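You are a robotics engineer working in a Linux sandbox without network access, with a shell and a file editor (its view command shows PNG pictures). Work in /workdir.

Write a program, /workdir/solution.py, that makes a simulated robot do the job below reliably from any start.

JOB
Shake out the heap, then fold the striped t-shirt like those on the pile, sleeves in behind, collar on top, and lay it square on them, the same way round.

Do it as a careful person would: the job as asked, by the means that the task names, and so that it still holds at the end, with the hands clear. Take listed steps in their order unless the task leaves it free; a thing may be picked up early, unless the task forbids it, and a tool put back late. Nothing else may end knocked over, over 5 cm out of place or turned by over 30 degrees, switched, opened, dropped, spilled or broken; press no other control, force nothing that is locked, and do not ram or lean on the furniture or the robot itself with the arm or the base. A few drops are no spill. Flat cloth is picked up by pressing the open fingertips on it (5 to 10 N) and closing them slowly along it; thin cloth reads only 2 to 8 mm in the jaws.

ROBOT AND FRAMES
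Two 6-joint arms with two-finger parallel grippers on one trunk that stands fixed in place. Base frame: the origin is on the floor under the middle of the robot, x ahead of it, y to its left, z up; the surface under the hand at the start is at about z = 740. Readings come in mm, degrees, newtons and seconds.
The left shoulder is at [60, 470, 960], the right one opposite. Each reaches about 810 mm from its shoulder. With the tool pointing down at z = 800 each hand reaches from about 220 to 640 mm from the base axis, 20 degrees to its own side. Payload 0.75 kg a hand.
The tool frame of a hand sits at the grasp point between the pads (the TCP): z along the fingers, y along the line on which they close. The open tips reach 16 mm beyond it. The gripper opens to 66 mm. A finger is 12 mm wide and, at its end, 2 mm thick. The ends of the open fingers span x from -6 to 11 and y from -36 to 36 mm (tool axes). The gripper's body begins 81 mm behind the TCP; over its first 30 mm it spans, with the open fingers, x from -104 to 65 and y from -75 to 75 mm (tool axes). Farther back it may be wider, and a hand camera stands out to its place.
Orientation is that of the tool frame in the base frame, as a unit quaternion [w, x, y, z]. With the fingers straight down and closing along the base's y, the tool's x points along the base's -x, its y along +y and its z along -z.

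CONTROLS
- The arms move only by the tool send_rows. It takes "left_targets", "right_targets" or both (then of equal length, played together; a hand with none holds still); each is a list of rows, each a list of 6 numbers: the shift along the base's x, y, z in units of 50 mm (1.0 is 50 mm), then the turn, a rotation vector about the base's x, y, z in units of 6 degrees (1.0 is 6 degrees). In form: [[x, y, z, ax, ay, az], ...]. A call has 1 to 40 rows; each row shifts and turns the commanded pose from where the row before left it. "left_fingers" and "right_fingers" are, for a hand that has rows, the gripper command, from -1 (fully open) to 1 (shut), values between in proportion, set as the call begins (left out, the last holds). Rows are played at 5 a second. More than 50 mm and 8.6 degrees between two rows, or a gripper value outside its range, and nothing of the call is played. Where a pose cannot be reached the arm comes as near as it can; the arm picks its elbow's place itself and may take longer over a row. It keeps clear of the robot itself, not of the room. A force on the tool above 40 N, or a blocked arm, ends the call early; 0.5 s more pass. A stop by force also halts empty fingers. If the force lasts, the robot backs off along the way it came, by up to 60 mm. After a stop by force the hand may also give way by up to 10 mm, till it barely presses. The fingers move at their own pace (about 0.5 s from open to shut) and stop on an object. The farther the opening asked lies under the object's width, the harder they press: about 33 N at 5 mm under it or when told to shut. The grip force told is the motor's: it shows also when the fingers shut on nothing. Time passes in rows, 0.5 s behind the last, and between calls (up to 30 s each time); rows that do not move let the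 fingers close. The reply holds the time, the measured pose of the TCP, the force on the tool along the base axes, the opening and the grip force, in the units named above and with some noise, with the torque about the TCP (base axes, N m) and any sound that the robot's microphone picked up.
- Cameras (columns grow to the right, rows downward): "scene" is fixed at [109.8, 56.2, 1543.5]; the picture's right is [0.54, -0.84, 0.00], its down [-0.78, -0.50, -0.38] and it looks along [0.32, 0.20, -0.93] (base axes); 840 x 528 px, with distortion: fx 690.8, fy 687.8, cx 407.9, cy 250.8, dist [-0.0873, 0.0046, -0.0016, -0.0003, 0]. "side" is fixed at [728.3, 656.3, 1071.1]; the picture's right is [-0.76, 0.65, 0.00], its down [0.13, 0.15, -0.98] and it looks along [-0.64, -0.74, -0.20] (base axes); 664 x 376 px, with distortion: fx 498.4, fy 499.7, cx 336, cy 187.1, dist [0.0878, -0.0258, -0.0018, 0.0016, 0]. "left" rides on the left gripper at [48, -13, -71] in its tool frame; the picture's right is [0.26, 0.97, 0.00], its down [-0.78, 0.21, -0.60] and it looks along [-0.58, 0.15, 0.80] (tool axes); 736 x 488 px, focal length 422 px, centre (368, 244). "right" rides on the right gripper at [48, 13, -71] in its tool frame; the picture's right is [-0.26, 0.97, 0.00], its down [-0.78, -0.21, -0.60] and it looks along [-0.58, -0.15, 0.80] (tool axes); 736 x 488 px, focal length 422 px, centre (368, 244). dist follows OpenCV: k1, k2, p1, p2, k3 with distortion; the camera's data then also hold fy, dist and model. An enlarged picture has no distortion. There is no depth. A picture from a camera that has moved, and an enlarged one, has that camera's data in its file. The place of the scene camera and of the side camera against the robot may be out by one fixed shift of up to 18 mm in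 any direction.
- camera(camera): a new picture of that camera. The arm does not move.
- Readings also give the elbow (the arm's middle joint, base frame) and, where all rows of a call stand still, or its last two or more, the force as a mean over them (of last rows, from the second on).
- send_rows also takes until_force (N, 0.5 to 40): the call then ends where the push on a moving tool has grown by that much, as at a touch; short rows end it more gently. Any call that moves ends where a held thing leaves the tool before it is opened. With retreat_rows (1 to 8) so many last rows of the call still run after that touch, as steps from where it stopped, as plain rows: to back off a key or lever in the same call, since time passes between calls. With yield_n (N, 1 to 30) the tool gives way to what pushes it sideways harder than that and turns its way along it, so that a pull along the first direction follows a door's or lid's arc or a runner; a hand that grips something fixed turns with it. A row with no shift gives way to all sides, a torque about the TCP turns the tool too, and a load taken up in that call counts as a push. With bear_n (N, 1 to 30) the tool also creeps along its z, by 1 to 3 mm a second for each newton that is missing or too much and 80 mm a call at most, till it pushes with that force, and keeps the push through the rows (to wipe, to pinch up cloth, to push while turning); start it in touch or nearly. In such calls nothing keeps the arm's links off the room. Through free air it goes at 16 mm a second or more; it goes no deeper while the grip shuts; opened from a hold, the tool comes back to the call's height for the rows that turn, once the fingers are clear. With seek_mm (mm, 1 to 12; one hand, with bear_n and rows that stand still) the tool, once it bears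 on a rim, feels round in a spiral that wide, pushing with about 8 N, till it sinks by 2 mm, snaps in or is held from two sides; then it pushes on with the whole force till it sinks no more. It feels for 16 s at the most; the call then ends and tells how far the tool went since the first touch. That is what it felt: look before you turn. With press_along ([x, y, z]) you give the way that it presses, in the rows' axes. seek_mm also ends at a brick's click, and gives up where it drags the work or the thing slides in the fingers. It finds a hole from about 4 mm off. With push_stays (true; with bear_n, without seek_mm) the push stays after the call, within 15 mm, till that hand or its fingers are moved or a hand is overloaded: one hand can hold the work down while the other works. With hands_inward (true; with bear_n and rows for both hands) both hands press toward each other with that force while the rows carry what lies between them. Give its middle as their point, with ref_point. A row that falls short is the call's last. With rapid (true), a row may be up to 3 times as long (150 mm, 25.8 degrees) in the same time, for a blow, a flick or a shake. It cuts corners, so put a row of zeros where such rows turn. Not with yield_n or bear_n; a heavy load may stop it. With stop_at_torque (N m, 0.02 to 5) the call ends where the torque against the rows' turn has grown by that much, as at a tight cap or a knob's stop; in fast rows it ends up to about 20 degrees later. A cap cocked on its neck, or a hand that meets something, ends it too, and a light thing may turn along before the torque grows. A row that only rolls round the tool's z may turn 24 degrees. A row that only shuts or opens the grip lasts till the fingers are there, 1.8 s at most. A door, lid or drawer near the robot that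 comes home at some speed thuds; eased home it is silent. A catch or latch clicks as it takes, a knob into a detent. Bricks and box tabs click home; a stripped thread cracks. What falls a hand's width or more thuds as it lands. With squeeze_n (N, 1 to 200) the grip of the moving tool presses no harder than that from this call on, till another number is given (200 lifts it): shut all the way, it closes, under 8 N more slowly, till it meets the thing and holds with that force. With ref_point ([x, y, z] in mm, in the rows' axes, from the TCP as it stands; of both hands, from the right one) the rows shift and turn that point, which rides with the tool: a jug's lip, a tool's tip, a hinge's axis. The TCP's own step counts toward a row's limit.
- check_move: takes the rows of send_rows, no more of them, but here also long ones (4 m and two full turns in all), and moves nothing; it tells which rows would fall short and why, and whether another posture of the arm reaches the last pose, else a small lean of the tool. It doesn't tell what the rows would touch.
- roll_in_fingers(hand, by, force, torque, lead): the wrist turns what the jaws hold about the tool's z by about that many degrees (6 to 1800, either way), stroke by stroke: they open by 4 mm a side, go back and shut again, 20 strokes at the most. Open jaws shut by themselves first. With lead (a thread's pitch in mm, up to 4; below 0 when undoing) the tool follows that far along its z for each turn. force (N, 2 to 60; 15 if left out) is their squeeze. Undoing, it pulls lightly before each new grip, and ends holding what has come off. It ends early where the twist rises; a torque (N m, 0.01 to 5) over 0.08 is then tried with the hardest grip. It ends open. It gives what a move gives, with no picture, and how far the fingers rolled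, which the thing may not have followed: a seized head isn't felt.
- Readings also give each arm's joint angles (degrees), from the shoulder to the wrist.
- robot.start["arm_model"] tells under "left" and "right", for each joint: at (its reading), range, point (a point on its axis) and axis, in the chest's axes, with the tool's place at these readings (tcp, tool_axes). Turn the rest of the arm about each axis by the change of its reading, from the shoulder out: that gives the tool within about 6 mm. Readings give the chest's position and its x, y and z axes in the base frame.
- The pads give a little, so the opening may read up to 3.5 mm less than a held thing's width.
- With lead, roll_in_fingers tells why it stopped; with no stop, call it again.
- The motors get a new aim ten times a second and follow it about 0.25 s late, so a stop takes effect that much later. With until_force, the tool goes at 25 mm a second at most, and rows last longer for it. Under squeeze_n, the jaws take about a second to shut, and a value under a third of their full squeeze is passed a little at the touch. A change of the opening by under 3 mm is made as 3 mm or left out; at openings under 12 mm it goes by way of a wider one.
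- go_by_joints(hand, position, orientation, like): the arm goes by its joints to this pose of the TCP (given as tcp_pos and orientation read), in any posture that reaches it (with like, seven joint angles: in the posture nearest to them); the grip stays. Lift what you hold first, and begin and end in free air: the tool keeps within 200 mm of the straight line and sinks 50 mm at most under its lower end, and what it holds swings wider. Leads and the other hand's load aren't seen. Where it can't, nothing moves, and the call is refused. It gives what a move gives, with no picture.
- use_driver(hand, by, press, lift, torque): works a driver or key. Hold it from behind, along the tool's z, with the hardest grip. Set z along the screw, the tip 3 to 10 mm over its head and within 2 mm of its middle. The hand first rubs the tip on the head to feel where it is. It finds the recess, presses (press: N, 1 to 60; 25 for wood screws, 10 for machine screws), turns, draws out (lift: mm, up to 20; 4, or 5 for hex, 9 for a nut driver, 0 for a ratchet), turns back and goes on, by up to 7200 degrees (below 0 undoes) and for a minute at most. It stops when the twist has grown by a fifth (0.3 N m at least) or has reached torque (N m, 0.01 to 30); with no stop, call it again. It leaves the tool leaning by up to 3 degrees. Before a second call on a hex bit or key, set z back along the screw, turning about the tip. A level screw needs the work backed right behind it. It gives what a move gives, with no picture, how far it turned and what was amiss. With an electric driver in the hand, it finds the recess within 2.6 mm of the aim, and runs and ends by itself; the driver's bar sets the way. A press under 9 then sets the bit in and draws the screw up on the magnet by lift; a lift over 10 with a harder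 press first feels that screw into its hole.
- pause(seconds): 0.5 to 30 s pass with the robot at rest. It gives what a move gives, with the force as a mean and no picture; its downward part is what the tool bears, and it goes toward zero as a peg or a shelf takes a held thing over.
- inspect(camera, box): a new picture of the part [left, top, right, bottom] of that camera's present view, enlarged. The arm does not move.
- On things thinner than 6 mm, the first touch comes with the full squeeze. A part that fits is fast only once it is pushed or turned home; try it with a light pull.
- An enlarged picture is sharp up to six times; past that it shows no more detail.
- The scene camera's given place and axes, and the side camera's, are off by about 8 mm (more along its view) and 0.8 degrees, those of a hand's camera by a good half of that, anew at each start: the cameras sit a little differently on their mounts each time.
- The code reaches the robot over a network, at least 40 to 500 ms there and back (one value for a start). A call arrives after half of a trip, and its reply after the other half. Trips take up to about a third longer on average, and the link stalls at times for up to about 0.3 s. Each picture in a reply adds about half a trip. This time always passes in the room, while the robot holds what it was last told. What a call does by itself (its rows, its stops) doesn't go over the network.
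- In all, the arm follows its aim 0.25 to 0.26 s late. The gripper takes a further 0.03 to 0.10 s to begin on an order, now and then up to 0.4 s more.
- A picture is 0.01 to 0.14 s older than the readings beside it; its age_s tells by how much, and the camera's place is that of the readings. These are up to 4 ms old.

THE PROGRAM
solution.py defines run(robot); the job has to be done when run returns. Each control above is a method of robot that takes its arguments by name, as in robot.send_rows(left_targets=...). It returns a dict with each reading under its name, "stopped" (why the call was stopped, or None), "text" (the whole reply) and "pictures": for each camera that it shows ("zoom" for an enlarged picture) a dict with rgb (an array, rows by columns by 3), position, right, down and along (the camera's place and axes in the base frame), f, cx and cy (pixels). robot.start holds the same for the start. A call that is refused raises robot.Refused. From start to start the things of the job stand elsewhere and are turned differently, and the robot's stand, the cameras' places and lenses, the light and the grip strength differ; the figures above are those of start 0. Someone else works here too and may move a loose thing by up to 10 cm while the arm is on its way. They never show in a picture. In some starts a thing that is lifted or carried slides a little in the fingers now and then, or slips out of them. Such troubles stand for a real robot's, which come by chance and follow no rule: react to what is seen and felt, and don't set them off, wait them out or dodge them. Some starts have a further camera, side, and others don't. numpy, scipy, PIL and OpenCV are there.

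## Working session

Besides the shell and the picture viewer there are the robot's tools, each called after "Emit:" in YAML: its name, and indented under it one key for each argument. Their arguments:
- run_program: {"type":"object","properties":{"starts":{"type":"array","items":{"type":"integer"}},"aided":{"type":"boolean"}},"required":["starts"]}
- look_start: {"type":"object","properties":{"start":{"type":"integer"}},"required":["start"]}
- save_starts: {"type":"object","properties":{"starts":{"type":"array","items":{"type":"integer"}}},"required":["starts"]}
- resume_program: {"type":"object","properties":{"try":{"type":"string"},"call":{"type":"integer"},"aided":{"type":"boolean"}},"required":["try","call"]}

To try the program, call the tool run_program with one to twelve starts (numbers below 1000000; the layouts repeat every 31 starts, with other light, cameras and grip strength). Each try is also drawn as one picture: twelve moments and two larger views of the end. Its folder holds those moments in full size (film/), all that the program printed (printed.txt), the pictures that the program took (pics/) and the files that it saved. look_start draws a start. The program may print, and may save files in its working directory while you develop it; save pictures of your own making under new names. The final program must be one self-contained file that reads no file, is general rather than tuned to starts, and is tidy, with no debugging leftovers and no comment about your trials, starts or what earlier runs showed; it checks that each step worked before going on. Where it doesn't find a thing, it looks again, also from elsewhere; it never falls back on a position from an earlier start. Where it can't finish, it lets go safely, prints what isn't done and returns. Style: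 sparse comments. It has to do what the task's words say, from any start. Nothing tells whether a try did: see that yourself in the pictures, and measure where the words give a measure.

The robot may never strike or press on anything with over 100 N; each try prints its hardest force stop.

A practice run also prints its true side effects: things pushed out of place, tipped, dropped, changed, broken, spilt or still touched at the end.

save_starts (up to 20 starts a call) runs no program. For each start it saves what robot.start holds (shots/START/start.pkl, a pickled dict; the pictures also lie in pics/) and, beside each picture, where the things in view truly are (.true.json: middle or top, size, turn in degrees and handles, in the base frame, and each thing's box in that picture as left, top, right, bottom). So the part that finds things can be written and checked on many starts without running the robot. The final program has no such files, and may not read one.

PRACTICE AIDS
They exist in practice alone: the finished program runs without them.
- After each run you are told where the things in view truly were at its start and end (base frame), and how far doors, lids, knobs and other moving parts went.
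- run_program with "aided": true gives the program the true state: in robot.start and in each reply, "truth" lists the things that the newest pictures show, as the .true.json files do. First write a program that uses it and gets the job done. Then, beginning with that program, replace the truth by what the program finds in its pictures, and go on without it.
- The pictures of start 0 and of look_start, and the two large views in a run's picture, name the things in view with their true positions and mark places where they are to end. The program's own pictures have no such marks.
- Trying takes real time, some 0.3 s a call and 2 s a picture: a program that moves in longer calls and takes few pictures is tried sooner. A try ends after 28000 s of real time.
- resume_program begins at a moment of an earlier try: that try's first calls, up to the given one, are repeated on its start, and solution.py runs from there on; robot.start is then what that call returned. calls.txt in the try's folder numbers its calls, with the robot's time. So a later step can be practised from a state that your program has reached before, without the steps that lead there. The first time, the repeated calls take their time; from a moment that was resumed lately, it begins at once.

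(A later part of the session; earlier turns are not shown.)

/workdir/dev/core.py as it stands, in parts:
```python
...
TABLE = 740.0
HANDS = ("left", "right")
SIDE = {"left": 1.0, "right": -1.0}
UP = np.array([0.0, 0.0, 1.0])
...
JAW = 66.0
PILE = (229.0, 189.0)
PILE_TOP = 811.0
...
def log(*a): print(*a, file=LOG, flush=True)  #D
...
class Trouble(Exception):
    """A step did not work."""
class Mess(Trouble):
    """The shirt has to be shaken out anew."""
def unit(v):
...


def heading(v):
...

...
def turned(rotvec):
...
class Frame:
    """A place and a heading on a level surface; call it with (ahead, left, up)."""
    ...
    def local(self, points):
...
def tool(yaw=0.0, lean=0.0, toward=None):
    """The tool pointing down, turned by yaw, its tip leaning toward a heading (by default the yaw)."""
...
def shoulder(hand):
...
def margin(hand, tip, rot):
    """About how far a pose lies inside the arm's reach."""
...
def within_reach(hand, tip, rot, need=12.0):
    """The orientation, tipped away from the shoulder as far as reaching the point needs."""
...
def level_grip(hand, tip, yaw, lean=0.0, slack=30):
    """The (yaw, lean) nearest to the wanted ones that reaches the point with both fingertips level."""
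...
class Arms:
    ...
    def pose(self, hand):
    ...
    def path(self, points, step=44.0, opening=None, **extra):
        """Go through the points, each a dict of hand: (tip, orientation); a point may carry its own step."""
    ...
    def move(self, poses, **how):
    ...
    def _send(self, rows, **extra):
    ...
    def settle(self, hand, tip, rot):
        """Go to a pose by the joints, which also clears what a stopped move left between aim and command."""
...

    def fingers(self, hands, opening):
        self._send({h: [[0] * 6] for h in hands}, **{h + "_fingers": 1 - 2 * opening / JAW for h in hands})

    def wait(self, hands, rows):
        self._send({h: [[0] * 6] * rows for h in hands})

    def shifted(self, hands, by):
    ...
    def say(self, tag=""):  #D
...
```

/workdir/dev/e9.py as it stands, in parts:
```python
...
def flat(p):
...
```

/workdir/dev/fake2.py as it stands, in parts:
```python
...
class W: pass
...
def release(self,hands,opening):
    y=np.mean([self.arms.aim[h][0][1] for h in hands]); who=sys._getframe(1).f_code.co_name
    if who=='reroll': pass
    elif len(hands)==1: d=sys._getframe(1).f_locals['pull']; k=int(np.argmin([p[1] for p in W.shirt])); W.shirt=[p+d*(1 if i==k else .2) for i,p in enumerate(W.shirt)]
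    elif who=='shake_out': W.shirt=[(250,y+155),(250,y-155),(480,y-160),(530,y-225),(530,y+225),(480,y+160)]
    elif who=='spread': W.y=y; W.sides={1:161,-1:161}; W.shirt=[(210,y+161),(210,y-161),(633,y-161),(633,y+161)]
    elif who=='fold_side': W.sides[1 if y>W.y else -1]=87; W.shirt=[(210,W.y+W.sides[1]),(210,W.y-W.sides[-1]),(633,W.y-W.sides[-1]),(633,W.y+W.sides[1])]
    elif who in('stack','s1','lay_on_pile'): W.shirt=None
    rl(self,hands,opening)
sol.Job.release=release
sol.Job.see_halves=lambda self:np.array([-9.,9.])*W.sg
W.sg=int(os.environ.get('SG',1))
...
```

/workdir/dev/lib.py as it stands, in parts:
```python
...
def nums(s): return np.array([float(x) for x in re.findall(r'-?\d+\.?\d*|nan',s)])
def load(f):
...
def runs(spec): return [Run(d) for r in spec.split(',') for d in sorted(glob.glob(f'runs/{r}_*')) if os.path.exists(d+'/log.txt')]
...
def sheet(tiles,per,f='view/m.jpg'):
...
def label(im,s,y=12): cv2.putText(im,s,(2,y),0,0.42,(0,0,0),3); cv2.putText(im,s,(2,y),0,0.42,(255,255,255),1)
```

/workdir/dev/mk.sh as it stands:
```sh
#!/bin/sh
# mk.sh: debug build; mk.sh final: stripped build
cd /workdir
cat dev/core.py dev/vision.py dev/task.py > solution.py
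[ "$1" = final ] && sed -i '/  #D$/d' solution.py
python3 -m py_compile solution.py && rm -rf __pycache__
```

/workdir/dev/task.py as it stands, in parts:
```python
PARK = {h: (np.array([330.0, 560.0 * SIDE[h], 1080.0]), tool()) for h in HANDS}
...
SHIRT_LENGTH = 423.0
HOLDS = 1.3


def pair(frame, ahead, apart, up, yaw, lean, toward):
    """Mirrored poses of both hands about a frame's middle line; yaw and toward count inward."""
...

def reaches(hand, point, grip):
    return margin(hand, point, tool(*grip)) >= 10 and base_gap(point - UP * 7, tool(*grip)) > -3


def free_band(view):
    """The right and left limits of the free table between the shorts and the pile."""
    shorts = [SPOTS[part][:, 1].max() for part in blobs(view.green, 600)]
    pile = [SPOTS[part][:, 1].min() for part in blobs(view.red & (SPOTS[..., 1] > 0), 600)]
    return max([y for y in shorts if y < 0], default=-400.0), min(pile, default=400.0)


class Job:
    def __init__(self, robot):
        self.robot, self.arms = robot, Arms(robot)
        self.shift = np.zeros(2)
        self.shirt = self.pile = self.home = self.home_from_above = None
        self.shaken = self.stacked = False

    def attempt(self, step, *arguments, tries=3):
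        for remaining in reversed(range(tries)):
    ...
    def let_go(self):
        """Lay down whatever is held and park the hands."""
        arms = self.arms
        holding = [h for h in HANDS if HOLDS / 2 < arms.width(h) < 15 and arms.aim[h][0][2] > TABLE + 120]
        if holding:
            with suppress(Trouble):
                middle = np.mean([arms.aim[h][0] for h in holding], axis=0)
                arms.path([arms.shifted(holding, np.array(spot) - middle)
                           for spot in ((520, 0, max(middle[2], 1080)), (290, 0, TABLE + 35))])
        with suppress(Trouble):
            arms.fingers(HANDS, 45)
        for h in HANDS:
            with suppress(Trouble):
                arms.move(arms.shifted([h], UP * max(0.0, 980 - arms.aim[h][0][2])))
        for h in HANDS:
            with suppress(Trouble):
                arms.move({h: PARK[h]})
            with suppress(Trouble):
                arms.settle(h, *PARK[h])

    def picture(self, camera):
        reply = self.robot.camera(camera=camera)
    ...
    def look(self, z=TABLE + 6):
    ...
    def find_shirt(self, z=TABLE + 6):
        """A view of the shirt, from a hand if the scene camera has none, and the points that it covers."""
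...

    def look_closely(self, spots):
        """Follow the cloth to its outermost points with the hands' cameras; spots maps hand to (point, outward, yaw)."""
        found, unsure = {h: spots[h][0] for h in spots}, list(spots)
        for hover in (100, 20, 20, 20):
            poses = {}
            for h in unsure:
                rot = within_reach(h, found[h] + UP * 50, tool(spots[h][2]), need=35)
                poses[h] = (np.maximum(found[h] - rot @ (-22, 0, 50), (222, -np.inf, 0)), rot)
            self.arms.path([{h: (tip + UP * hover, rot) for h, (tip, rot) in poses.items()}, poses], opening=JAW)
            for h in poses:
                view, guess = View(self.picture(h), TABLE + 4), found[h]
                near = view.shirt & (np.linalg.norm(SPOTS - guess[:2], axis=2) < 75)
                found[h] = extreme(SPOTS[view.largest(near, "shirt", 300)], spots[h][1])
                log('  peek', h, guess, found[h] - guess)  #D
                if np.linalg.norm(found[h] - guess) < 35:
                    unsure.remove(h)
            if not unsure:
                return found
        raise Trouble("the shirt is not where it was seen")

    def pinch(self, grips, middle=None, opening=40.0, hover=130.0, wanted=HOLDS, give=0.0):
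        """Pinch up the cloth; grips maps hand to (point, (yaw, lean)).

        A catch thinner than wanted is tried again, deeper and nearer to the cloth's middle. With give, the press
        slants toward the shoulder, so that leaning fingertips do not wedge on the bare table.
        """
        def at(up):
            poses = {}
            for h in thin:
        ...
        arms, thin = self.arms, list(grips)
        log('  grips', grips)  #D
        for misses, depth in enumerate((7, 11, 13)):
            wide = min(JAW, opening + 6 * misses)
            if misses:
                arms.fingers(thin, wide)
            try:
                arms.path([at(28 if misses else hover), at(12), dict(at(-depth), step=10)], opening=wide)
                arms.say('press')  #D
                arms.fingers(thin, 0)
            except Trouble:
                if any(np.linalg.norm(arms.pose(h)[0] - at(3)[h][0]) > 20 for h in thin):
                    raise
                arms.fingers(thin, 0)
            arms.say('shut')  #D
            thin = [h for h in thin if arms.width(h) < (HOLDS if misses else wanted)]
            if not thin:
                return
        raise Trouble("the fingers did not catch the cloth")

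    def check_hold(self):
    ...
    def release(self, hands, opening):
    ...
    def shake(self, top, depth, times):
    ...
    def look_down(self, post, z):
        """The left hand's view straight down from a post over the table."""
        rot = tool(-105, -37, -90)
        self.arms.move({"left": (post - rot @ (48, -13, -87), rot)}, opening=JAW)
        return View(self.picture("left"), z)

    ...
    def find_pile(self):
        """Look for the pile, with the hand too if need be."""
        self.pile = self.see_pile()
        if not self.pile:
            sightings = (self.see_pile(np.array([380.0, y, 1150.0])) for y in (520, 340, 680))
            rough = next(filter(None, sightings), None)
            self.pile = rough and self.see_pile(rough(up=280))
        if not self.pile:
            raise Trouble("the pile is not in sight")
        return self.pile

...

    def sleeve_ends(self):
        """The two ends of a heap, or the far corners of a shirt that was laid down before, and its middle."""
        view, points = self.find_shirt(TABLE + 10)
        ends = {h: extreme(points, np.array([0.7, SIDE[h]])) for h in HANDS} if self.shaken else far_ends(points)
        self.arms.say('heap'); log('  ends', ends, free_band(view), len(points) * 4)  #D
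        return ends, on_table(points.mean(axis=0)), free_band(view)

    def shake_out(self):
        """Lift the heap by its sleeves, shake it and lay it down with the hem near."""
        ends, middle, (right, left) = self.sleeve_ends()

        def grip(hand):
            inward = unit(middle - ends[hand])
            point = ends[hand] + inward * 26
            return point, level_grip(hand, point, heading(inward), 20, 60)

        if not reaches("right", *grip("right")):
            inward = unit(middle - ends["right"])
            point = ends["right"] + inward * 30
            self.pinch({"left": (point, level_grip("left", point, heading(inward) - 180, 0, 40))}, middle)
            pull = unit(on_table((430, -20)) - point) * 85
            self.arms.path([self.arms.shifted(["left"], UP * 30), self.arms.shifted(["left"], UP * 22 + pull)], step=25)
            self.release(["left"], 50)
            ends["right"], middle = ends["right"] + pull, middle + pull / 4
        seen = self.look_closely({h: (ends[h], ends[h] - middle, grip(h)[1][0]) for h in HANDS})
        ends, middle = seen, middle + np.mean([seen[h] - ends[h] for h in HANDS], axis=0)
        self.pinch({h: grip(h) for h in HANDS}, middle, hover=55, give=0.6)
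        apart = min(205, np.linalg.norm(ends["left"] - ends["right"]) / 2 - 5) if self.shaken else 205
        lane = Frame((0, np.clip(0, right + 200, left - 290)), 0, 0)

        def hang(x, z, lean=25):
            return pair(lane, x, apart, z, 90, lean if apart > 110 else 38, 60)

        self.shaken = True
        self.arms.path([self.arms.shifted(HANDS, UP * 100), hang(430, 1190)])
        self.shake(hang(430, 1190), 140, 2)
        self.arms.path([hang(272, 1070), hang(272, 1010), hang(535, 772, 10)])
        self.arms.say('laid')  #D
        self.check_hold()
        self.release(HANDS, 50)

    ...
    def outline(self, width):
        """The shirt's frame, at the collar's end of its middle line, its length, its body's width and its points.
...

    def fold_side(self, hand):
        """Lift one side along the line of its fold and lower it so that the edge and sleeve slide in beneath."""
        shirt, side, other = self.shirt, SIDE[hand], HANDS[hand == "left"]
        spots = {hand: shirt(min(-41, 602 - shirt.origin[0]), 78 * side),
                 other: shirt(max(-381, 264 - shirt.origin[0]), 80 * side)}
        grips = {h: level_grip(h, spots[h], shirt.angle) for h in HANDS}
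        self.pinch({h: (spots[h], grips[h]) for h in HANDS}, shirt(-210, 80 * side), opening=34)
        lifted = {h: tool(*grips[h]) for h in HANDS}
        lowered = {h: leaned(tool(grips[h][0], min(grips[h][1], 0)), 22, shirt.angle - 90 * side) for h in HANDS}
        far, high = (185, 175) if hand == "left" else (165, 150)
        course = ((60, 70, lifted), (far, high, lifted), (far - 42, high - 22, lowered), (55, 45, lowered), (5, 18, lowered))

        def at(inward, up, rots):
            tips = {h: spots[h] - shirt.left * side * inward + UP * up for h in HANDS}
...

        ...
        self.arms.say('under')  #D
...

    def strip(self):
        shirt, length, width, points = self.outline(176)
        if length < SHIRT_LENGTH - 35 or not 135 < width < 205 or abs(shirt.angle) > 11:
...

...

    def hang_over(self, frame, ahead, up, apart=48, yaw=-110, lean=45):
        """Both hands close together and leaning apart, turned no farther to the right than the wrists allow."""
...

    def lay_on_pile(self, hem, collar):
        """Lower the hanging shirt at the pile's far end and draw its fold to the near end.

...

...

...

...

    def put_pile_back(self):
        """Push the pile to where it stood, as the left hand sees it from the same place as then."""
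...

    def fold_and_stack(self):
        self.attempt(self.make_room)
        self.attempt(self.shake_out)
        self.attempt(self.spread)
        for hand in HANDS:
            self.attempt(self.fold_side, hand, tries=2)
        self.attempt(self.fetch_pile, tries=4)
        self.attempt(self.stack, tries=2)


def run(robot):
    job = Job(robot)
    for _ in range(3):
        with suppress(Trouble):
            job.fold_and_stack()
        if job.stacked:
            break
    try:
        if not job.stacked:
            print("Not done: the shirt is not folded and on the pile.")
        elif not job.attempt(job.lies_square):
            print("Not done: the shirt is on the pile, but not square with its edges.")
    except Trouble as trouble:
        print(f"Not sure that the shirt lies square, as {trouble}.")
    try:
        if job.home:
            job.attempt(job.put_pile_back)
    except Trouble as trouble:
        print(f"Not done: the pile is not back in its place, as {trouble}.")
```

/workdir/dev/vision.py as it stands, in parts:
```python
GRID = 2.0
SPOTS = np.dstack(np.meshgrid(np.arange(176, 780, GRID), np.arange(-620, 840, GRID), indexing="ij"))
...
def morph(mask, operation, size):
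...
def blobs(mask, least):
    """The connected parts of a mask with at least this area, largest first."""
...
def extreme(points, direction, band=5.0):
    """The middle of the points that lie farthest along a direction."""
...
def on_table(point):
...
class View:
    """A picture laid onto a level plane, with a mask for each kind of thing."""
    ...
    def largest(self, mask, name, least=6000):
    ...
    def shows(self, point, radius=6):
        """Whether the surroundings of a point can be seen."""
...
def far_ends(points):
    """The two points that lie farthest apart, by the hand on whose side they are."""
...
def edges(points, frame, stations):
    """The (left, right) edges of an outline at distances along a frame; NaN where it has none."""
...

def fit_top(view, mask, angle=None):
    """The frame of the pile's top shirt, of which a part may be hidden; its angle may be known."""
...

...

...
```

View /workdir/view/m.jpg

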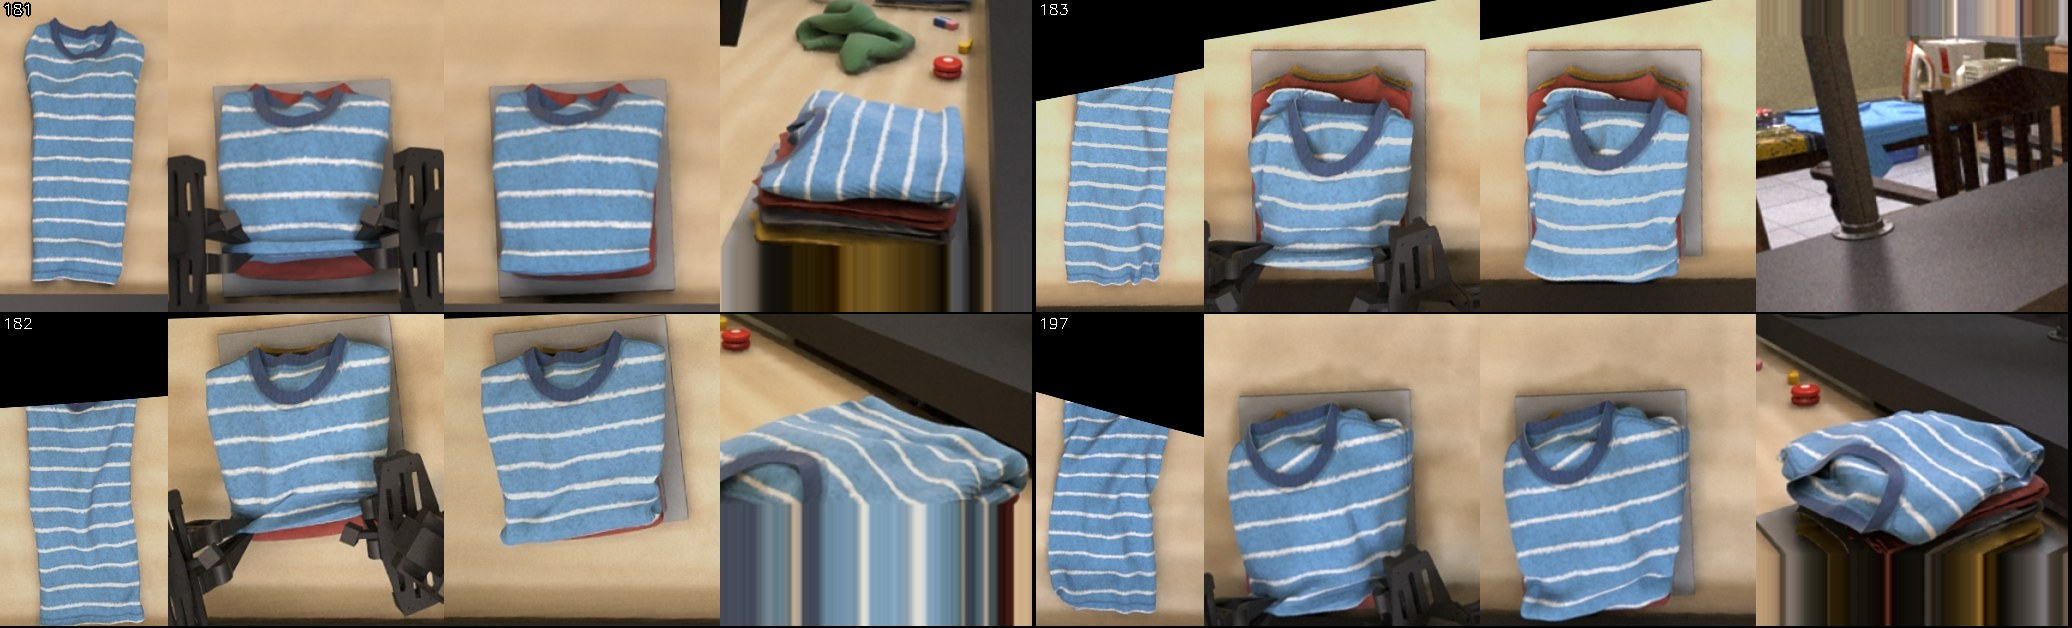

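```bash
cd /workdir; ls runs | grep -E "^(014|022)"; for d in runs/022_*; do echo $d $(grep -E "^[a-z0-9]+ t=" $d/log.txt | cut -d' ' -f1 | tail -12 | tr '\n' ' '); done; sed -n 1,60p dev/e11.py
```

```text
014_start10
014_start13
014_start2
014_start20
014_start21
014_start22
014_start27
014_start28
014_start5
014_start6
014_start8
014_start9
022_start10
022_start13
022_start17
022_start2
022_start20
022_start21
022_start22
022_start28
022_start5
022_start6
022_start8
022_start9
runs/022_start10 press shut under half strip in grasped over far placed crossed in
runs/022_start13 shut laid second press shut under half press shut under half strip
runs/022_start17 shut tucked far press shut rolled crossed in grasped held placed moved
runs/022_start2 shut laid second press shut under half press shut under half strip
runs/022_start20 shut under half strip press shut tucked far press shut rolled crossed
runs/022_start21 shut laid second press shut under half press shut under half strip
runs/022_start22 laid second press shut under half press shut under half strip in
runs/022_start28 laid second press shut under half press shut under half strip in
runs/022_start5 shut laid second press shut under half press shut under half strip
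runs/022_start6 shut laid second press shut under half press shut under half strip
runs/022_start8 shut laid second press shut under half press shut under half strip
runs/022_start9 shut press shut under half strip press shut tucked far press shut


def side_pose(frame, hand, ahead, half, up, lean, opening=0):
    """Pose whose lower fingertip is at (ahead, half, up)."""
    k = SIDE[hand]
    rot = leaned(tool(frame.angle), lean, frame.angle - 90 * k)
    return frame(ahead, half * k, up) - rot[:, 1] * k * opening / 2, rot


def sides(frame, ahead, half, up, lean, opening=0):
    return {h: side_pose(frame, h, ahead, half, up, lean, opening) for h in HANDS}


def straddle(job, F, half, lean, g, touch, final):
    a = job.arms
    at = lambda out, up: sides(F, 0, half + out, up, lean, g)
    deep = -6 - g / 2 * np.sin(np.radians(lean))
    a.path([at(touch, 130), at(touch, 14), dict(at(touch, -2), step=10), dict(at(final, -2), step=10), dict(at(final, deep), step=10)], opening=g); a.say('in')
    a.fingers(HANDS, 0); a.say('grasped')
    return half + final - g / 2 * np.cos(np.radians(lean))


def side(job, tag):
    job.arms.say(tag)
    try: job.picture('side')
    except job.robot.Refused: pass


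def snap(job, tag):
    job.look(TABLE + 12); side(job, tag)


def across(job, s, length):
    F, length, points = job.outline(length)
    l, r = edges(points, F, [-s - 10, -s, -s + 10]).mean(axis=0)
    F = Frame(F(-s, (l + r) / 2), F.angle); log('  across', F, 'len', length, 'half', (l - r) / 2)
    return F, (l - r) / 2


def unclamp(job, T, s, w, lean):
    a = job.arms
    a.fingers(HANDS, 30)
    a.path([dict(sides(T, s, w + 40, 24, lean), step=15), sides(T, s, w + 65, 130, lean)])


def s2(job, G, lean):
    a = job.arms
    F, half = across(job, 62, SHIRT_LENGTH); a.say('strip')
    w = straddle(job, F, half, *G) + 3
    T = Frame((375, 0), 0)
    a.path([sides(F, -5, w, 40, G[0]), sides(F, -50, w, 200, lean), sides(T, 110, w, 390, lean)], step=35); side(job, 'over')
    a.path([sides(T, 100, w, 372, lean), sides(T, -88, w, 190, lean)], step=30); side(job, 'far')
    a.path([sides(T, -40, w, 160, lean), sides(T, 20, w, 105, 50), sides(T, 52, w, 32, 40), sides(T, 50, w, 16, 40)], step=25); a.say('placed')
    unclamp(job, T, 50, w, 40)


def carry(job, G, s, T):
    a = job.arms
    F, half = across(job, s, 225)
    w = straddle(job, F, half, *G) + 3
```

```bash
cd /workdir; grep -l "^placed" runs/014_*/log.txt | xargs grep -c . ; grep -h -E "S[12]|variant" runs/014_*/log.txt | head; python3 - <<'E'
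exec(open('dev/lib.py').read())
tiles=[]
for d in ['runs/022_start10']+sorted(glob.glob('runs/014_*')):
    f=sorted(glob.glob(d+'/film/*.png'))
    im=cv2.imread(f[-1]); im=cv2.resize(im,(400,260)); label(im,d[5:]); tiles.append(im)
sheet(tiles,5)
E
```

```text
runs/014_start10/log.txt:60
runs/014_start13/log.txt:60
runs/014_start20/log.txt:60
runs/014_start21/log.txt:60
runs/014_start22/log.txt:60
runs/014_start28/log.txt:60
runs/014_start5/log.txt:60
runs/014_start6/log.txt:60
runs/014_start8/log.txt:60
variant 0 S2d 72 86 62 42
variant 0 S1 78 86 70 50
variant 0 S2x 78 86 68 42
variant 0 S2d 78 86 76 35
variant 0 S1 82 82 58 0
variant 0 S2 60 86 70 42
variant 0 S1 72 86 76 42
variant 0 S2d 78 82 66 55
variant 0 S2 86 86 70 42
variant 0 S2y 78 86 68 42
```

View /workdir/view/m.jpg

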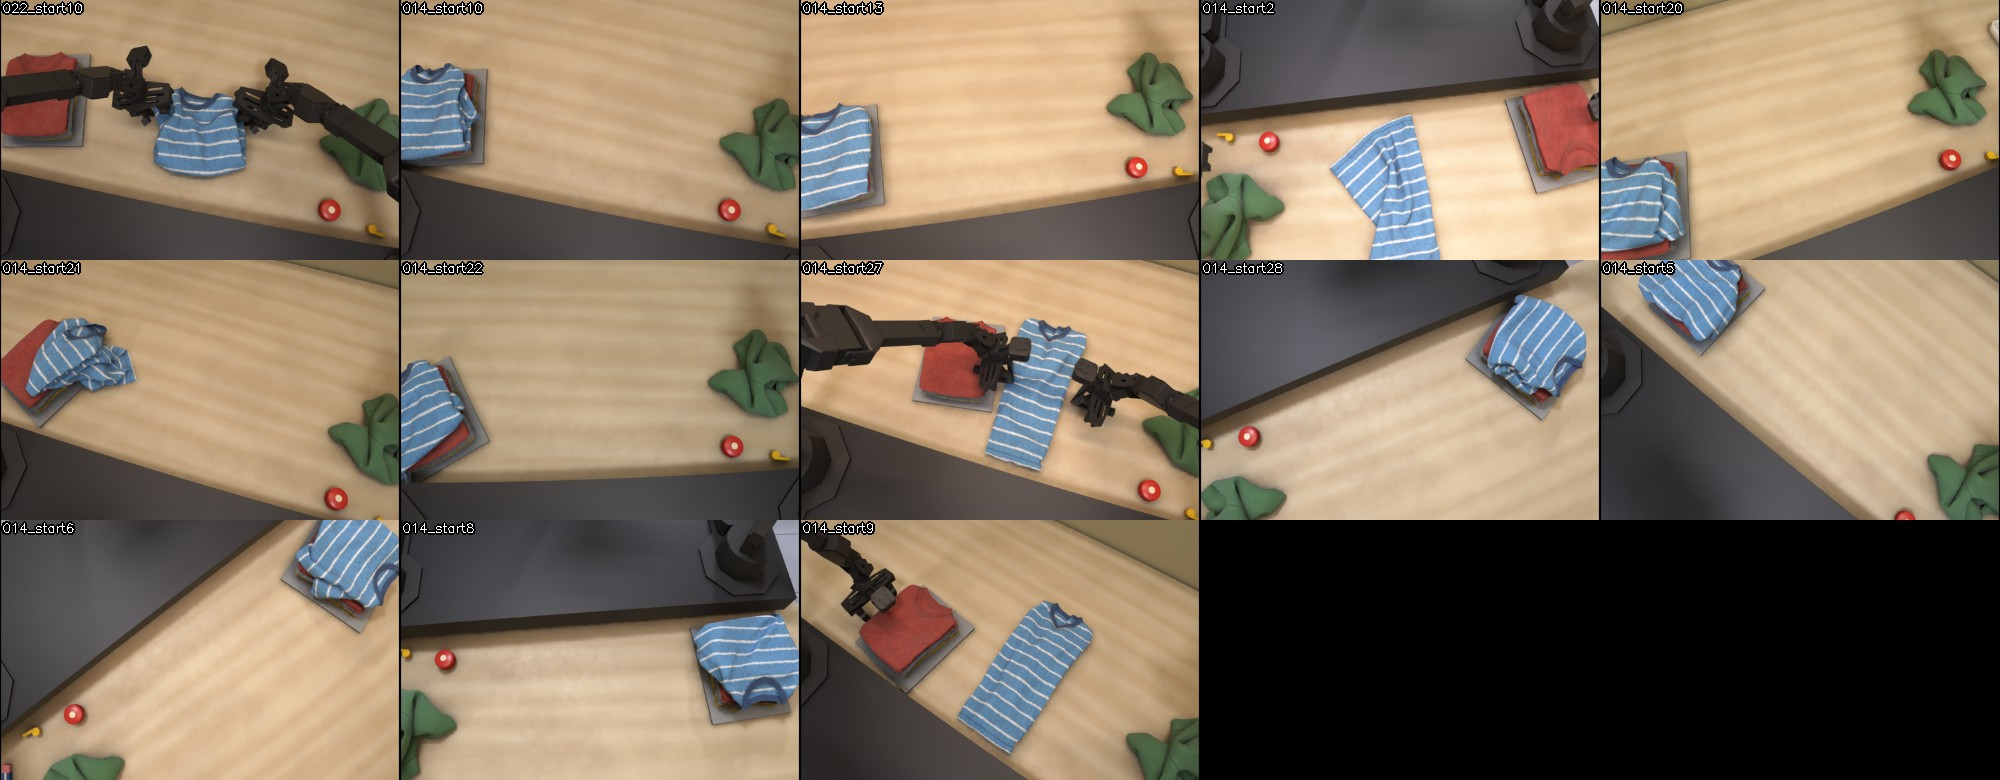

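```bash
cd /workdir; python3 - <<'E'
exec(open('dev/lib.py').read())
np.set_printoptions(precision=2)
def rolls(h,tip,R):
    w=tip-R[:,2]*215.7-shoulder(h); out,d=np.hypot(*w[:2]),min(605,np.linalg.norm(w))
    t=np.arctan2(out,w[2])-np.arccos(np.clip((305.9**2+d*d-300**2)/(2*305.9*d),-1,1)); r=unit([w[0],w[1],0])
    f=unit(w-305.9*(np.sin(t)*r+np.cos(t)*UP)); n=np.cross(UP,r); a=unit(np.cross(f,R[:,2]))
    ang=lambda u,v,ax:np.degrees(np.arctan2(np.cross(u,v)@ax,u@v))
    return np.round([ang(n,a,f),ang(a,R[:,1],R[:,2]),np.degrees(np.arccos(f@R[:,2]))])
for rot in [(-105,-37,-90),(75,-37,90),(75,-48,90),(75,-47,85),(165,-48,180),(120,-48,135)]:
    R=tool(*rot); ax=[R@np.array(v) for v in ([.26,.97,0],[-.78,.21,-.6],[-.58,.15,.8])]
    print(rot,*ax,'nadir uv',np.array([-ax[0][2],-ax[1][2]])/-ax[2][2])
    for post in [(335,225,1270),(410,215,1270),(310,260,1270),(380,450,1150),(320,600,1090),(400,290,1090)]:
        tip=np.array(post)-R@(48,-13,-87); print('   ',post,round(margin('left',tip,R)),rolls('left',tip,R))
E
```

```text
(-105, -37, -90) [1. 0. 0.] [ 0.   -1.01 -0.01] [-0.01  0.   -1.  ] nadir uv [-0.    0.01]
    (335, 225, 1270) -53 [ 38.  78. 144.]
    (410, 215, 1270) -35 [ 45.  91. 144.]
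    (310, 260, 1270) -33 [ 32.  71. 137.]
    (380, 450, 1150) 85 [34. 82. 98.]
    (320, 600, 1090) 160 [39. 95. 73.]
    (400, 290, 1090) 68 [ 28.  64. 103.]
(75, -37, 90) [-1. -0.  0.] [-0.    1.01 -0.01] [ 0.01 -0.   -1.  ] nadir uv [-0.    0.01]
    (335, 225, 1270) 115 [ -33. -104.   88.]
    (410, 215, 1270) 67 [ -34. -102.   92.]
    (310, 260, 1270) 107 [ -34. -100.   90.]
    (380, 450, 1150) 97 [-35. -57.  94.]
    (320, 600, 1090) 83 [-26. -29.  98.]
    (400, 290, 1090) 139 [-39. -72.  69.]
(75, -48, 90) [-1. -0.  0.] [-0.    0.99 -0.2 ] [ 0.01 -0.19 -0.98] nadir uv [-0.   0.2]
    (335, 225, 1270) 137 [-44. -98.  80.]
    (410, 215, 1270) 87 [-45. -97.  84.]
    (310, 260, 1270) 126 [-45. -95.  84.]
    (380, 450, 1150) 92 [-45. -53.  95.]
    (320, 600, 1090) 68 [-33. -27. 103.]
    (400, 290, 1090) 137 [-52. -62.  68.]
(75, -47, 85) [-1.    0.03  0.06] [ 0.01  0.99 -0.18] [-0.06 -0.17 -0.98] nadir uv [-0.07  0.18]
    (335, 225, 1270) 124 [ -44. -100.   85.]
    (410, 215, 1270) 80 [ -45. -100.   89.]
    (310, 260, 1270) 113 [-46. -97.  88.]
    (380, 450, 1150) 83 [-43. -55.  98.]
    (320, 600, 1090) 62 [-30. -29. 105.]
    (400, 290, 1090) 135 [-50. -65.  72.]
(165, -48, 180) [ 0. -1.  0.] [-0.99 -0.   -0.2 ] [ 0.19  0.01 -0.98] nadir uv [-0.   0.2]
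    (335, 225, 1270) 145 [ 41. 134.  75.]
    (410, 215, 1270) 111 [ 37. 143.  69.]
    (310, 260, 1270) 149 [ 41. 134.  76.]
    (380, 450, 1150) 122 [   8. -176.   33.]
    (320, 600, 1090) 115 [-51. -89.  42.]
    (400, 290, 1090) 161 [ 53. 119.  37.]
(120, -48, 135) [-0.71 -0.71  0.  ] [-0.7  0.7 -0.2] [ 0.14 -0.13 -0.98] nadir uv [-0.   0.2]
    (335, 225, 1270) 170 [  -5. -159.   53.]
    (410, 215, 1270) 132 [ -12. -149.   54.]
    (310, 260, 1270) 128 [  -7. -155.   56.]
    (380, 450, 1150) 170 [-48. -85.  62.]
    (320, 600, 1090) 141 [-49. -51.  79.]
    (400, 290, 1090) 166 [ -45. -106.   27.]
```

```bash
cd /workdir; python3 - <<'E'
exec(open('dev/lib.py').read())
rows=[]
for r in runs('026,027,029,030'):
    pk=[l for l in r.L if l.startswith('  peek')][:2]
    if len(pk)<2 or 'left' not in pk[0] or 'right' not in pk[1]: continue
    fr=[f for f in r.T if f.endswith('right.png')][0]; fl=[f for f in r.T if f.endswith('left.png') and r.T[f]<=r.T[fr]][-1]
    a=[np.degrees(np.arccos(-load(f)['along'][2])) for f in (fl,fr)]
    c=[nums(l) for l in pk]
    rows.append((a[1],a[0],r.name,c[1][:2],c[0][3:5],c[1][3:5]))
for x in sorted(rows,key=lambda x:x[0]): print('R %.0f L %.0f'%x[:2],*x[2:],'diff',x[5]-x[4])
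E
```

```text
R 37 L 37 029 151 [ 488. -124.] [-8.  7.] [-9. 19.] diff [-1. 12.]
R 37 L 37 030 182 [ 460. -106.] [ 18. -15.] [21. -5.] diff [ 3. 10.]
R 37 L 37 029 177 [458. -76.] [-22.   5.] [-16.  15.] diff [ 6. 10.]
R 37 L 37 027 58 [474. -96.] [  1. -15.] [ 3. -5.] diff [ 2. 10.]
R 37 L 47 029 158 [ 502. -252.] [6. 7.] [-5.  1.] diff [-11.  -6.]
R 37 L 49 027 34 [ 496. -268.] [ 2. 14.] [-7. 22.] diff [-9.  8.]
R 37 L 37 029 152 [ 502. -146.] [ 5. 10.] [-4. 17.] diff [-9.  7.]
R 37 L 46 030 189 [ 498. -246.] [8. 8.] [-8. -8.] diff [-16. -16.]
R 37 L 58 030 184 [ 500. -286.] [-7.  1.] [ 1. 15.] diff [ 8. 14.]
R 37 L 37 030 183 [ 514. -138.] [-6. -1.] [-23.  20.] diff [-17.  21.]
R 37 L 54 029 153 [ 484. -278.] [13. -5.] [13.  1.] diff [0. 6.]
R 37 L 57 026 29 [ 492. -286.] [14.  1.] [ 8. 17.] diff [-6. 16.]
R 37 L 38 026 143 [384. -12.] [  1. -22.] [ 14. -19.] diff [13.  3.]
R 37 L 49 026 34 [ 496. -268.] [ 2. 14.] [-7. 22.] diff [-9.  8.]
R 39 L 36 030 187 [ 538. -154.] [-15.  14.] [-21.  28.] diff [-6. 14.]
R 39 L 37 029 176 [ 496. -100.] [-17. -18.] [-15. -10.] diff [2. 8.]
R 39 L 44 029 162 [ 562. -196.] [-8. -1.] [-11.  13.] diff [-3. 14.]
R 39 L 36 027 125 [ 534. -144.] [-13.   2.] [-14.  18.] diff [-1. 16.]
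R 39 L 36 026 125 [ 534. -144.] [-13.   2.] [-15.  18.] diff [-2. 16.]
R 40 L 36 029 156 [ 536. -136.] [-13.  -7.] [-18.   7.] diff [-5. 14.]
R 41 L 37 026 33 [486. -78.] [-10.   3.] [-5. 13.] diff [ 5. 10.]
R 41 L 37 027 33 [486. -78.] [-9.  3.] [-6. 13.] diff [ 3. 10.]
R 41 L 42 030 193 [ 568. -182.] [ -7. -14.] [-18.  -5.] diff [-11.   9.]
R 45 L 36 030 198 [ 546. -116.] [ 2. 11.] [-19.   8.] diff [-21.  -3.]
R 46 L 37 030 197 [416.   8.] [12.  3.] [12. 15.] diff [ 0. 12.]
R 49 L 37 026 135 [434.   8.] [-2.  7.] [ 4. 17.] diff [ 6. 10.]
R 50 L 37 029 159 [463.  -7.] [ -2. -26.] [-15.   6.] diff [-13.  32.]
R 50 L 37 026 104 [438.  10.] [-6.  3.] [-16.  15.] diff [-10.  12.]
R 52 L 37 029 166 [428.  28.] [ 9. -9.] [ 7. -1.] diff [-2.  8.]
R 53 L 38 027 143 [483. -12.] [  8. -16.] [-13. -28.] diff [-21. -12.]
R 55 L 37 026 136 [568. -96.] [-19.   3.] [-33.  -5.] diff [-14.  -8.]
R 56 L 37 027 136 [568. -96.] [-19.   3.] [-33.  -5.] diff [-14.  -8.]
R 60 L 37 029 155 [476.  14.] [-23.   9.] [-30.  31.] diff [-7. 22.]
R 61 L 37 029 154 [426.  56.] [24.  5.] [ 7. -4.] diff [-17.  -9.]
R 62 L 37 027 47 [514. -12.] [-7. 15.] [-5. 26.] diff [ 2. 11.]
R 64 L 37 027 138 [487.  21.] [  7. -18.] [-21.  -1.] diff [-28.  17.]
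R 64 L 37 026 150 [480.  30.] [ 4. 15.] [-12.  25.] diff [-16.  10.]
R 64 L 37 026 139 [494.  18.] [-12.  -7.] [2. 1.] diff [14.  8.]
R 65 L 37 030 185 [454.  50.] [-7. -4.] [-18.   1.] diff [-11.   5.]
R 65 L 37 027 61 [442.  60.] [ 4. -7.] [-8. -7.] diff [-12.   0.]
R 65 L 37 027 139 [494.  18.] [-12.  -7.] [2. 0.] diff [14.  7.]
R 65 L 37 026 138 [482.  32.] [  7. -21.] [-3. -2.] diff [-10.  19.]
R 66 L 37 027 150 [487.  29.] [ 5. 17.] [-23.  22.] diff [-28.   5.]
R 74 L 37 027 23 [548.  -6.] [-9.  6.] [-8.  6.] diff [1. 0.]
R 74 L 37 026 23 [548.  -6.] [-9.  6.] [-8.  6.] diff [1. 0.]
R 76 L 37 030 190 [506.  40.] [1. 2.] [ 5. 37.] diff [ 4. 35.]
R 76 L 37 030 178 [554.  -8.] [ 0. -3.] [-17.   2.] diff [-17.   5.]
R 82 L 36 030 181 [507.  52.] [-17.  -8.] [-18.  48.] diff [-1. 56.]
```

```bash
cd /workdir; cp dev/task.py dev/task_030.py; python3 - <<'E'
import re
def sub(f,old,new,cnt=1):
    s=open(f).read(); assert s.count(old)>=1,(f,old); assert cnt==0 or s.count(old)==cnt,(old,s.count(old)); open(f,'w').write(s.replace(old,new))
C,V,T='dev/core.py','dev/vision.py','dev/task.py'
sub(C,'''    def fingers(self, hands, opening):
        self._send({h: [[0] * 6] for h in hands}, **{h + "_fingers": 1 - 2 * opening / JAW for h in hands})
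''','''    def fingers(self, hands, opening):
        for _ in range(2):  # a stop halts the fingers too
            with suppress(Trouble):
                return self._send({h: [[0] * 6] for h in hands}, **{h + "_fingers": 1 - 2 * opening / JAW for h in hands})
''')
sub(V,'''def fit_top(''','''def collar_offset(view, frame, least):
    """How far left of a frame's middle line the collar lies; None unless so much of its width shows."""
    for patch in blobs(view.navy, 400)[:1]:
        left, right = np.percentile(frame.local(SPOTS[patch])[:, 1], [98, 2])
        if least < left - right < 135:
            return (left + right) / 2
    return None


def fit_top(''')
sub(T,'''def free_band(view):''','''def peek_pose(hand, point, yaw):
    """A pose that shows the hand's camera a point of the table from near by; None if the view would be too flat."""
    rot = within_reach(hand, point + UP * 50, tool(yaw), need=35)
    steep = (rot @ (-0.58, 0.0, 0.8))[2] < -0.38
    return (np.maximum(point - rot @ (-22, 0, 50), (222, -np.inf, 0)), rot) if steep else None


def free_band(view):''')
s=open(T).read()
a=s.index('    def look_closely('); b=s.index('    def pinch(')
s=s[:a]+'''    def look_closely(self, spots):
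        """Follow the cloth to its outermost points with the hands' cameras; spots maps hand to (point, outward, yaw).

        A hand that cannot get a steep view takes over the other hand's correction.
        """
        found, unsure = {}, {h: spots[h][0] for h in spots}
        for hover in (100, 20, 20, 20, 20):
            poses = {h: pose for h in unsure for pose in [peek_pose(h, unsure[h], spots[h][2])] if pose}
            if not poses:
                correction = np.mean([found[h] - spots[h][0] for h in found] or [np.zeros(3)], axis=0)
                return {h: found.get(h, spots[h][0] + correction) for h in spots}
            self.arms.path([{h: (tip + UP * hover, rot) for h, (tip, rot) in poses.items()}, poses], opening=JAW)
            for h in poses:
                view = View(self.picture(h), TABLE + 4)
                near = view.shirt & (np.linalg.norm(SPOTS - unsure[h][:2], axis=2) < 75)
                found[h] = extreme(SPOTS[view.largest(near, "shirt", 300)], spots[h][1])
                log('  peek', h, unsure[h], found[h] - unsure[h])  #D
            unsure = {h: found[h] for h in poses if np.linalg.norm(found[h] - unsure[h]) > 35}
        raise Trouble("the shirt is not where it was seen")

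'''+s[b:]
open(T,'w').write(s)
sub(T,'''                arms.say('press')  #D
                arms.fingers(thin, 0)
            except Trouble:
                if any(np.linalg.norm(arms.pose(h)[0] - at(3)[h][0]) > 20 for h in thin):
                    raise
                arms.fingers(thin, 0)
''','''                arms.say('press')  #D
            except Trouble:
                if any(np.linalg.norm(arms.pose(h)[0] - at(3)[h][0]) > 20 for h in thin):
                    raise
            arms.fingers(thin, 0)
''')
sub(T,'''        with suppress(Trouble):
            arms.fingers(HANDS, 45)
''','''        arms.fingers(HANDS, 45)
''')
sub(T,'''        for h in HANDS:
            with suppress(Trouble):
                arms.move({h: PARK[h]})
            with suppress(Trouble):
                arms.settle(h, *PARK[h])
''','''        for h in HANDS:
            with suppress(Trouble):
                arms.move({h: PARK[h]})
        self.park_by_joints()

    def park_by_joints(self):
        for h in HANDS:
            with suppress(Trouble):
                self.arms.settle(h, *PARK[h])
''')
sub(T,'''        """The left hand's view straight down from a post over the table."""
        rot = tool(-105, -37, -90)''','''        """The left hand's view down between its fingers from a post over the table."""
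        rot = tool(75, -47, 85)''')
sub(T,'up=280))','up=340))',0)
s=open(T).read()
a=s.index('    def sleeve_ends('); b=s.index('    def fold_side(')
s=s[:a]+'''    def sleeve_ends(self):
        """The two ends of a heap, or the far corners of a shirt that was laid down before, and its middle."""
        view, points = self.find_shirt(TABLE + 10)
        ends = {h: extreme(points, np.array([0.7, SIDE[h]])) for h in HANDS} if self.shaken else far_ends(points)
        self.arms.say('heap'); log('  ends', ends, free_band(view), len(points) * 4)  #D
        return ends, on_table(points.mean(axis=0)), free_band(view)

    def draw_nearer(self, end, middle):
        """With the left hand, draw the heap's right end toward the right hand; returns how far."""
        arms, inward = self.arms, unit(middle - end)
        arms.path([arms.shifted(HANDS, UP * 110), {"right": PARK["right"]}])
        point = end + inward * 30
        self.pinch({"left": (point, level_grip("left", point, heading(inward) - 180, 0, 40))}, middle)
        pull = unit(on_table((430, -20)) - point) * 85
        arms.path([arms.shifted(["left"], UP * 30), arms.shifted(["left"], UP * 22 + pull)], step=25)
        self.release(["left"], 50)
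        return pull

    def shake_out(self):
        """Lift the heap by its sleeves, shake it and lay it down with the hem near."""
        ends, middle, (right, left) = self.sleeve_ends()

        def grip(hand):
            inward = unit(middle - ends[hand])
            point = ends[hand] + inward * 26
            return point, level_grip(hand, point, heading(inward), 20, 60)

        for remaining in reversed(range(3)):
            seen = self.look_closely({h: (ends[h], ends[h] - middle, grip(h)[1][0]) for h in HANDS})
            ends, middle = seen, middle + np.mean([seen[h] - ends[h] for h in HANDS], axis=0)
            if reaches("right", *grip("right")) or not remaining:
                break
            pull = self.draw_nearer(ends["right"], middle)
            ends["right"], middle = ends["right"] + pull, middle + pull / 4
        grips = {h: grip(h) for h in HANDS}
        self.pinch(grips, middle, opening=30 if self.shaken else 40, hover=55, give=0.6)
        apart, drop = 205, 270
        if self.shaken:
            apart, drop = np.clip(np.linalg.norm(grips["left"][0] - grips["right"][0]) / 2, 65, 205), 350
        lane = Frame((0, np.clip(0, right + 200, left - 290)), 0, 0)

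        def hang(x, z, lean=25):
            return pair(lane, x, apart, z, 90, lean if apart > 110 else 38, 60)

        self.shaken, self.least_hem = True, min(OPEN_HEM, 2 * apart + 10)
        self.arms.path([self.arms.shifted(HANDS, UP * 100), hang(430, 1190)])
        self.shake(hang(430, 1190), 140, 2)
        self.arms.path([hang(272, TABLE + drop + 60), hang(272, TABLE + drop), hang(265 + drop, 772, 10)])
        self.arms.say('laid')  #D
        self.check_hold()
        self.release(HANDS, 50)

    def hem_corners(self):
        """Find the hem's corners closely, and from them how far off the scene camera places things."""
        view, points = self.find_shirt()
        outward = {h: np.array([-1.0, SIDE[h], 0.0]) for h in HANDS}
        guesses = {h: extreme(points, outward[h]) for h in HANDS}
        self.arms.say('first'); log('  corners', guesses, len(points) * GRID ** 2, free_band(view))  #D
        corners = self.look_closely({h: (guesses[h], outward[h], 0.0) for h in HANDS})
        if not self.least_hem < np.linalg.norm(corners["left"] - corners["right"]) < 345:
            raise Mess("the hem does not lie open")
        errors = [corners[h] - guesses[h] for h in HANDS
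                  if view.shows(guesses[h], 16) and np.linalg.norm(corners[h] - guesses[h]) < 35]
        if errors:
            self.shift += np.mean(errors, axis=0)[:2]
        log('  shift', self.shift)  #D
        return corners, free_band(view)[0]

    def spread(self):
        """Lift the shirt by its hem, so that the collar falls free, and lay it out flat with the collar away."""
        corners, right = self.hem_corners()
        across = corners["left"] - corners["right"]
        hem, half = Frame(corners["right"] + across / 2, heading(across) - 90), np.linalg.norm(across) / 2
        spots = {h: corners[h] + hem.ahead * max(12, 240 - corners[h][0]) - hem.left * SIDE[h] * 21 for h in HANDS}
        self.pinch({h: (spots[h], level_grip(h, spots[h], hem.angle)) for h in HANDS}, hem(130), hover=55, wanted=2.1)
        lane = Frame((0, np.clip(right + 165, 0, 15)), 0, 0)

        def hang(x, z, lean=30):
            return pair(lane, x, min(132, half - 12), z, 15, lean, 30)

        self.arms.path([self.arms.shifted(HANDS, np.array([30.0, 0.0, 70.0])), hang(330, 900, 15), hang(450, 1260)])
        self.shake(hang(450, 1260), 100, 1)
        self.arms.move(hang(645, 1230))
        self.arms.wait(HANDS, 2)
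        self.arms.path([hang(645, 1160), hang(280, 800, 10), hang(234, 762, 0)])
        self.arms.say('laid')  #D
        self.check_hold()
        self.release(HANDS, 35)
        if 2 * half < OPEN_HEM:
            raise Mess("the hem's corners are still folded under")
        view = self.look()
        shirt, length, width, _ = outline(view, 318)
        self.arms.say('second')  #D
        if length < SHIRT_LENGTH - 25 or width < 295:
            raise Trouble("the shirt does not lie flat")
        aside = collar_offset(view, shirt, 98)
        aside = -4.0 if aside is None else np.clip(aside, -30, 30)
        self.shirt = Frame(shirt(0, aside), shirt.angle + np.degrees(aside / 390))
        log('  shirt', self.shirt, aside)  #D

'''+s[b:]
s=s.replace('''def free_band(view):''','''def outline(view, width):
    """The shirt's frame, at the collar's end of its middle line, its length, its body's width and its points.

    What the camera does not see of it is made up from the size that it should have.
    """
    points = SPOTS[view.largest(view.shirt, "shirt")]
    hem, end = np.percentile(points[:, 0], [1.5, 99.9]) + (-6, 2)
    stations = np.arange(hem + 46, end - 25, 8)
    sides = edges(points, Frame((0, 0), 0), stations)
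    seen = np.array([[view.shows(np.array([x, y])) for y in both + (12, -12)] for x, both in zip(stations, sides)])
    body, widths = stations < hem + 220, sides @ (1, -1)
    usable = seen.any(axis=1) & body | seen.all(axis=1) & (widths < 215)
    if usable.sum() < 12:
        raise Trouble("the shirt's sides are not in sight")
    middles = np.nanmean(np.where(seen, sides - (width / 2, -width / 2), np.nan)[usable], axis=1)
    line = np.polyfit(stations[usable], middles, 1)
    if not all(view.shows(np.array([end + 12, np.polyval(line, end) + y])) for y in (-45, 45)):
        end = max(end, hem + SHIRT_LENGTH)
    frame = Frame((end, np.polyval(line, end)), np.degrees(np.arctan(line[0])))
    widths = widths[seen.all(axis=1) & body]
    log('  outline', frame, 'hem', hem, *edges(points, frame, [-390, -300, -205, -120, -50]).T)  #D
    return frame, end - hem, np.median(widths) if len(widths) else width, points


def free_band(view):''')
open(T,'w').write(s)
sub(T,'HOLDS = 1.3\n','OPEN_HEM = 255.0\nHOLDS = 1.3\n')
sub(T,'''        self.shaken = self.stacked = False
''','''        self.shaken = self.stacked = False
        self.least_hem = OPEN_HEM
''')
sub(T,'78 * side)','80 * side)')
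sub(T,'self.outline(176)','outline(self.look(), 176)')
s=open(T).read()
a=s.index('    def lay_on_pile('); b=s.index('    def put_pile_back(')
s=s[:a]+'''    def lay_halves(self, top, hem=0.0, collar=0.0):
        """Lower the hanging shirt at the far end of a frame and draw its fold to the near end.

        The hem half stays where it touches down and the collar half follows the hands; each is aimed so many mm left.
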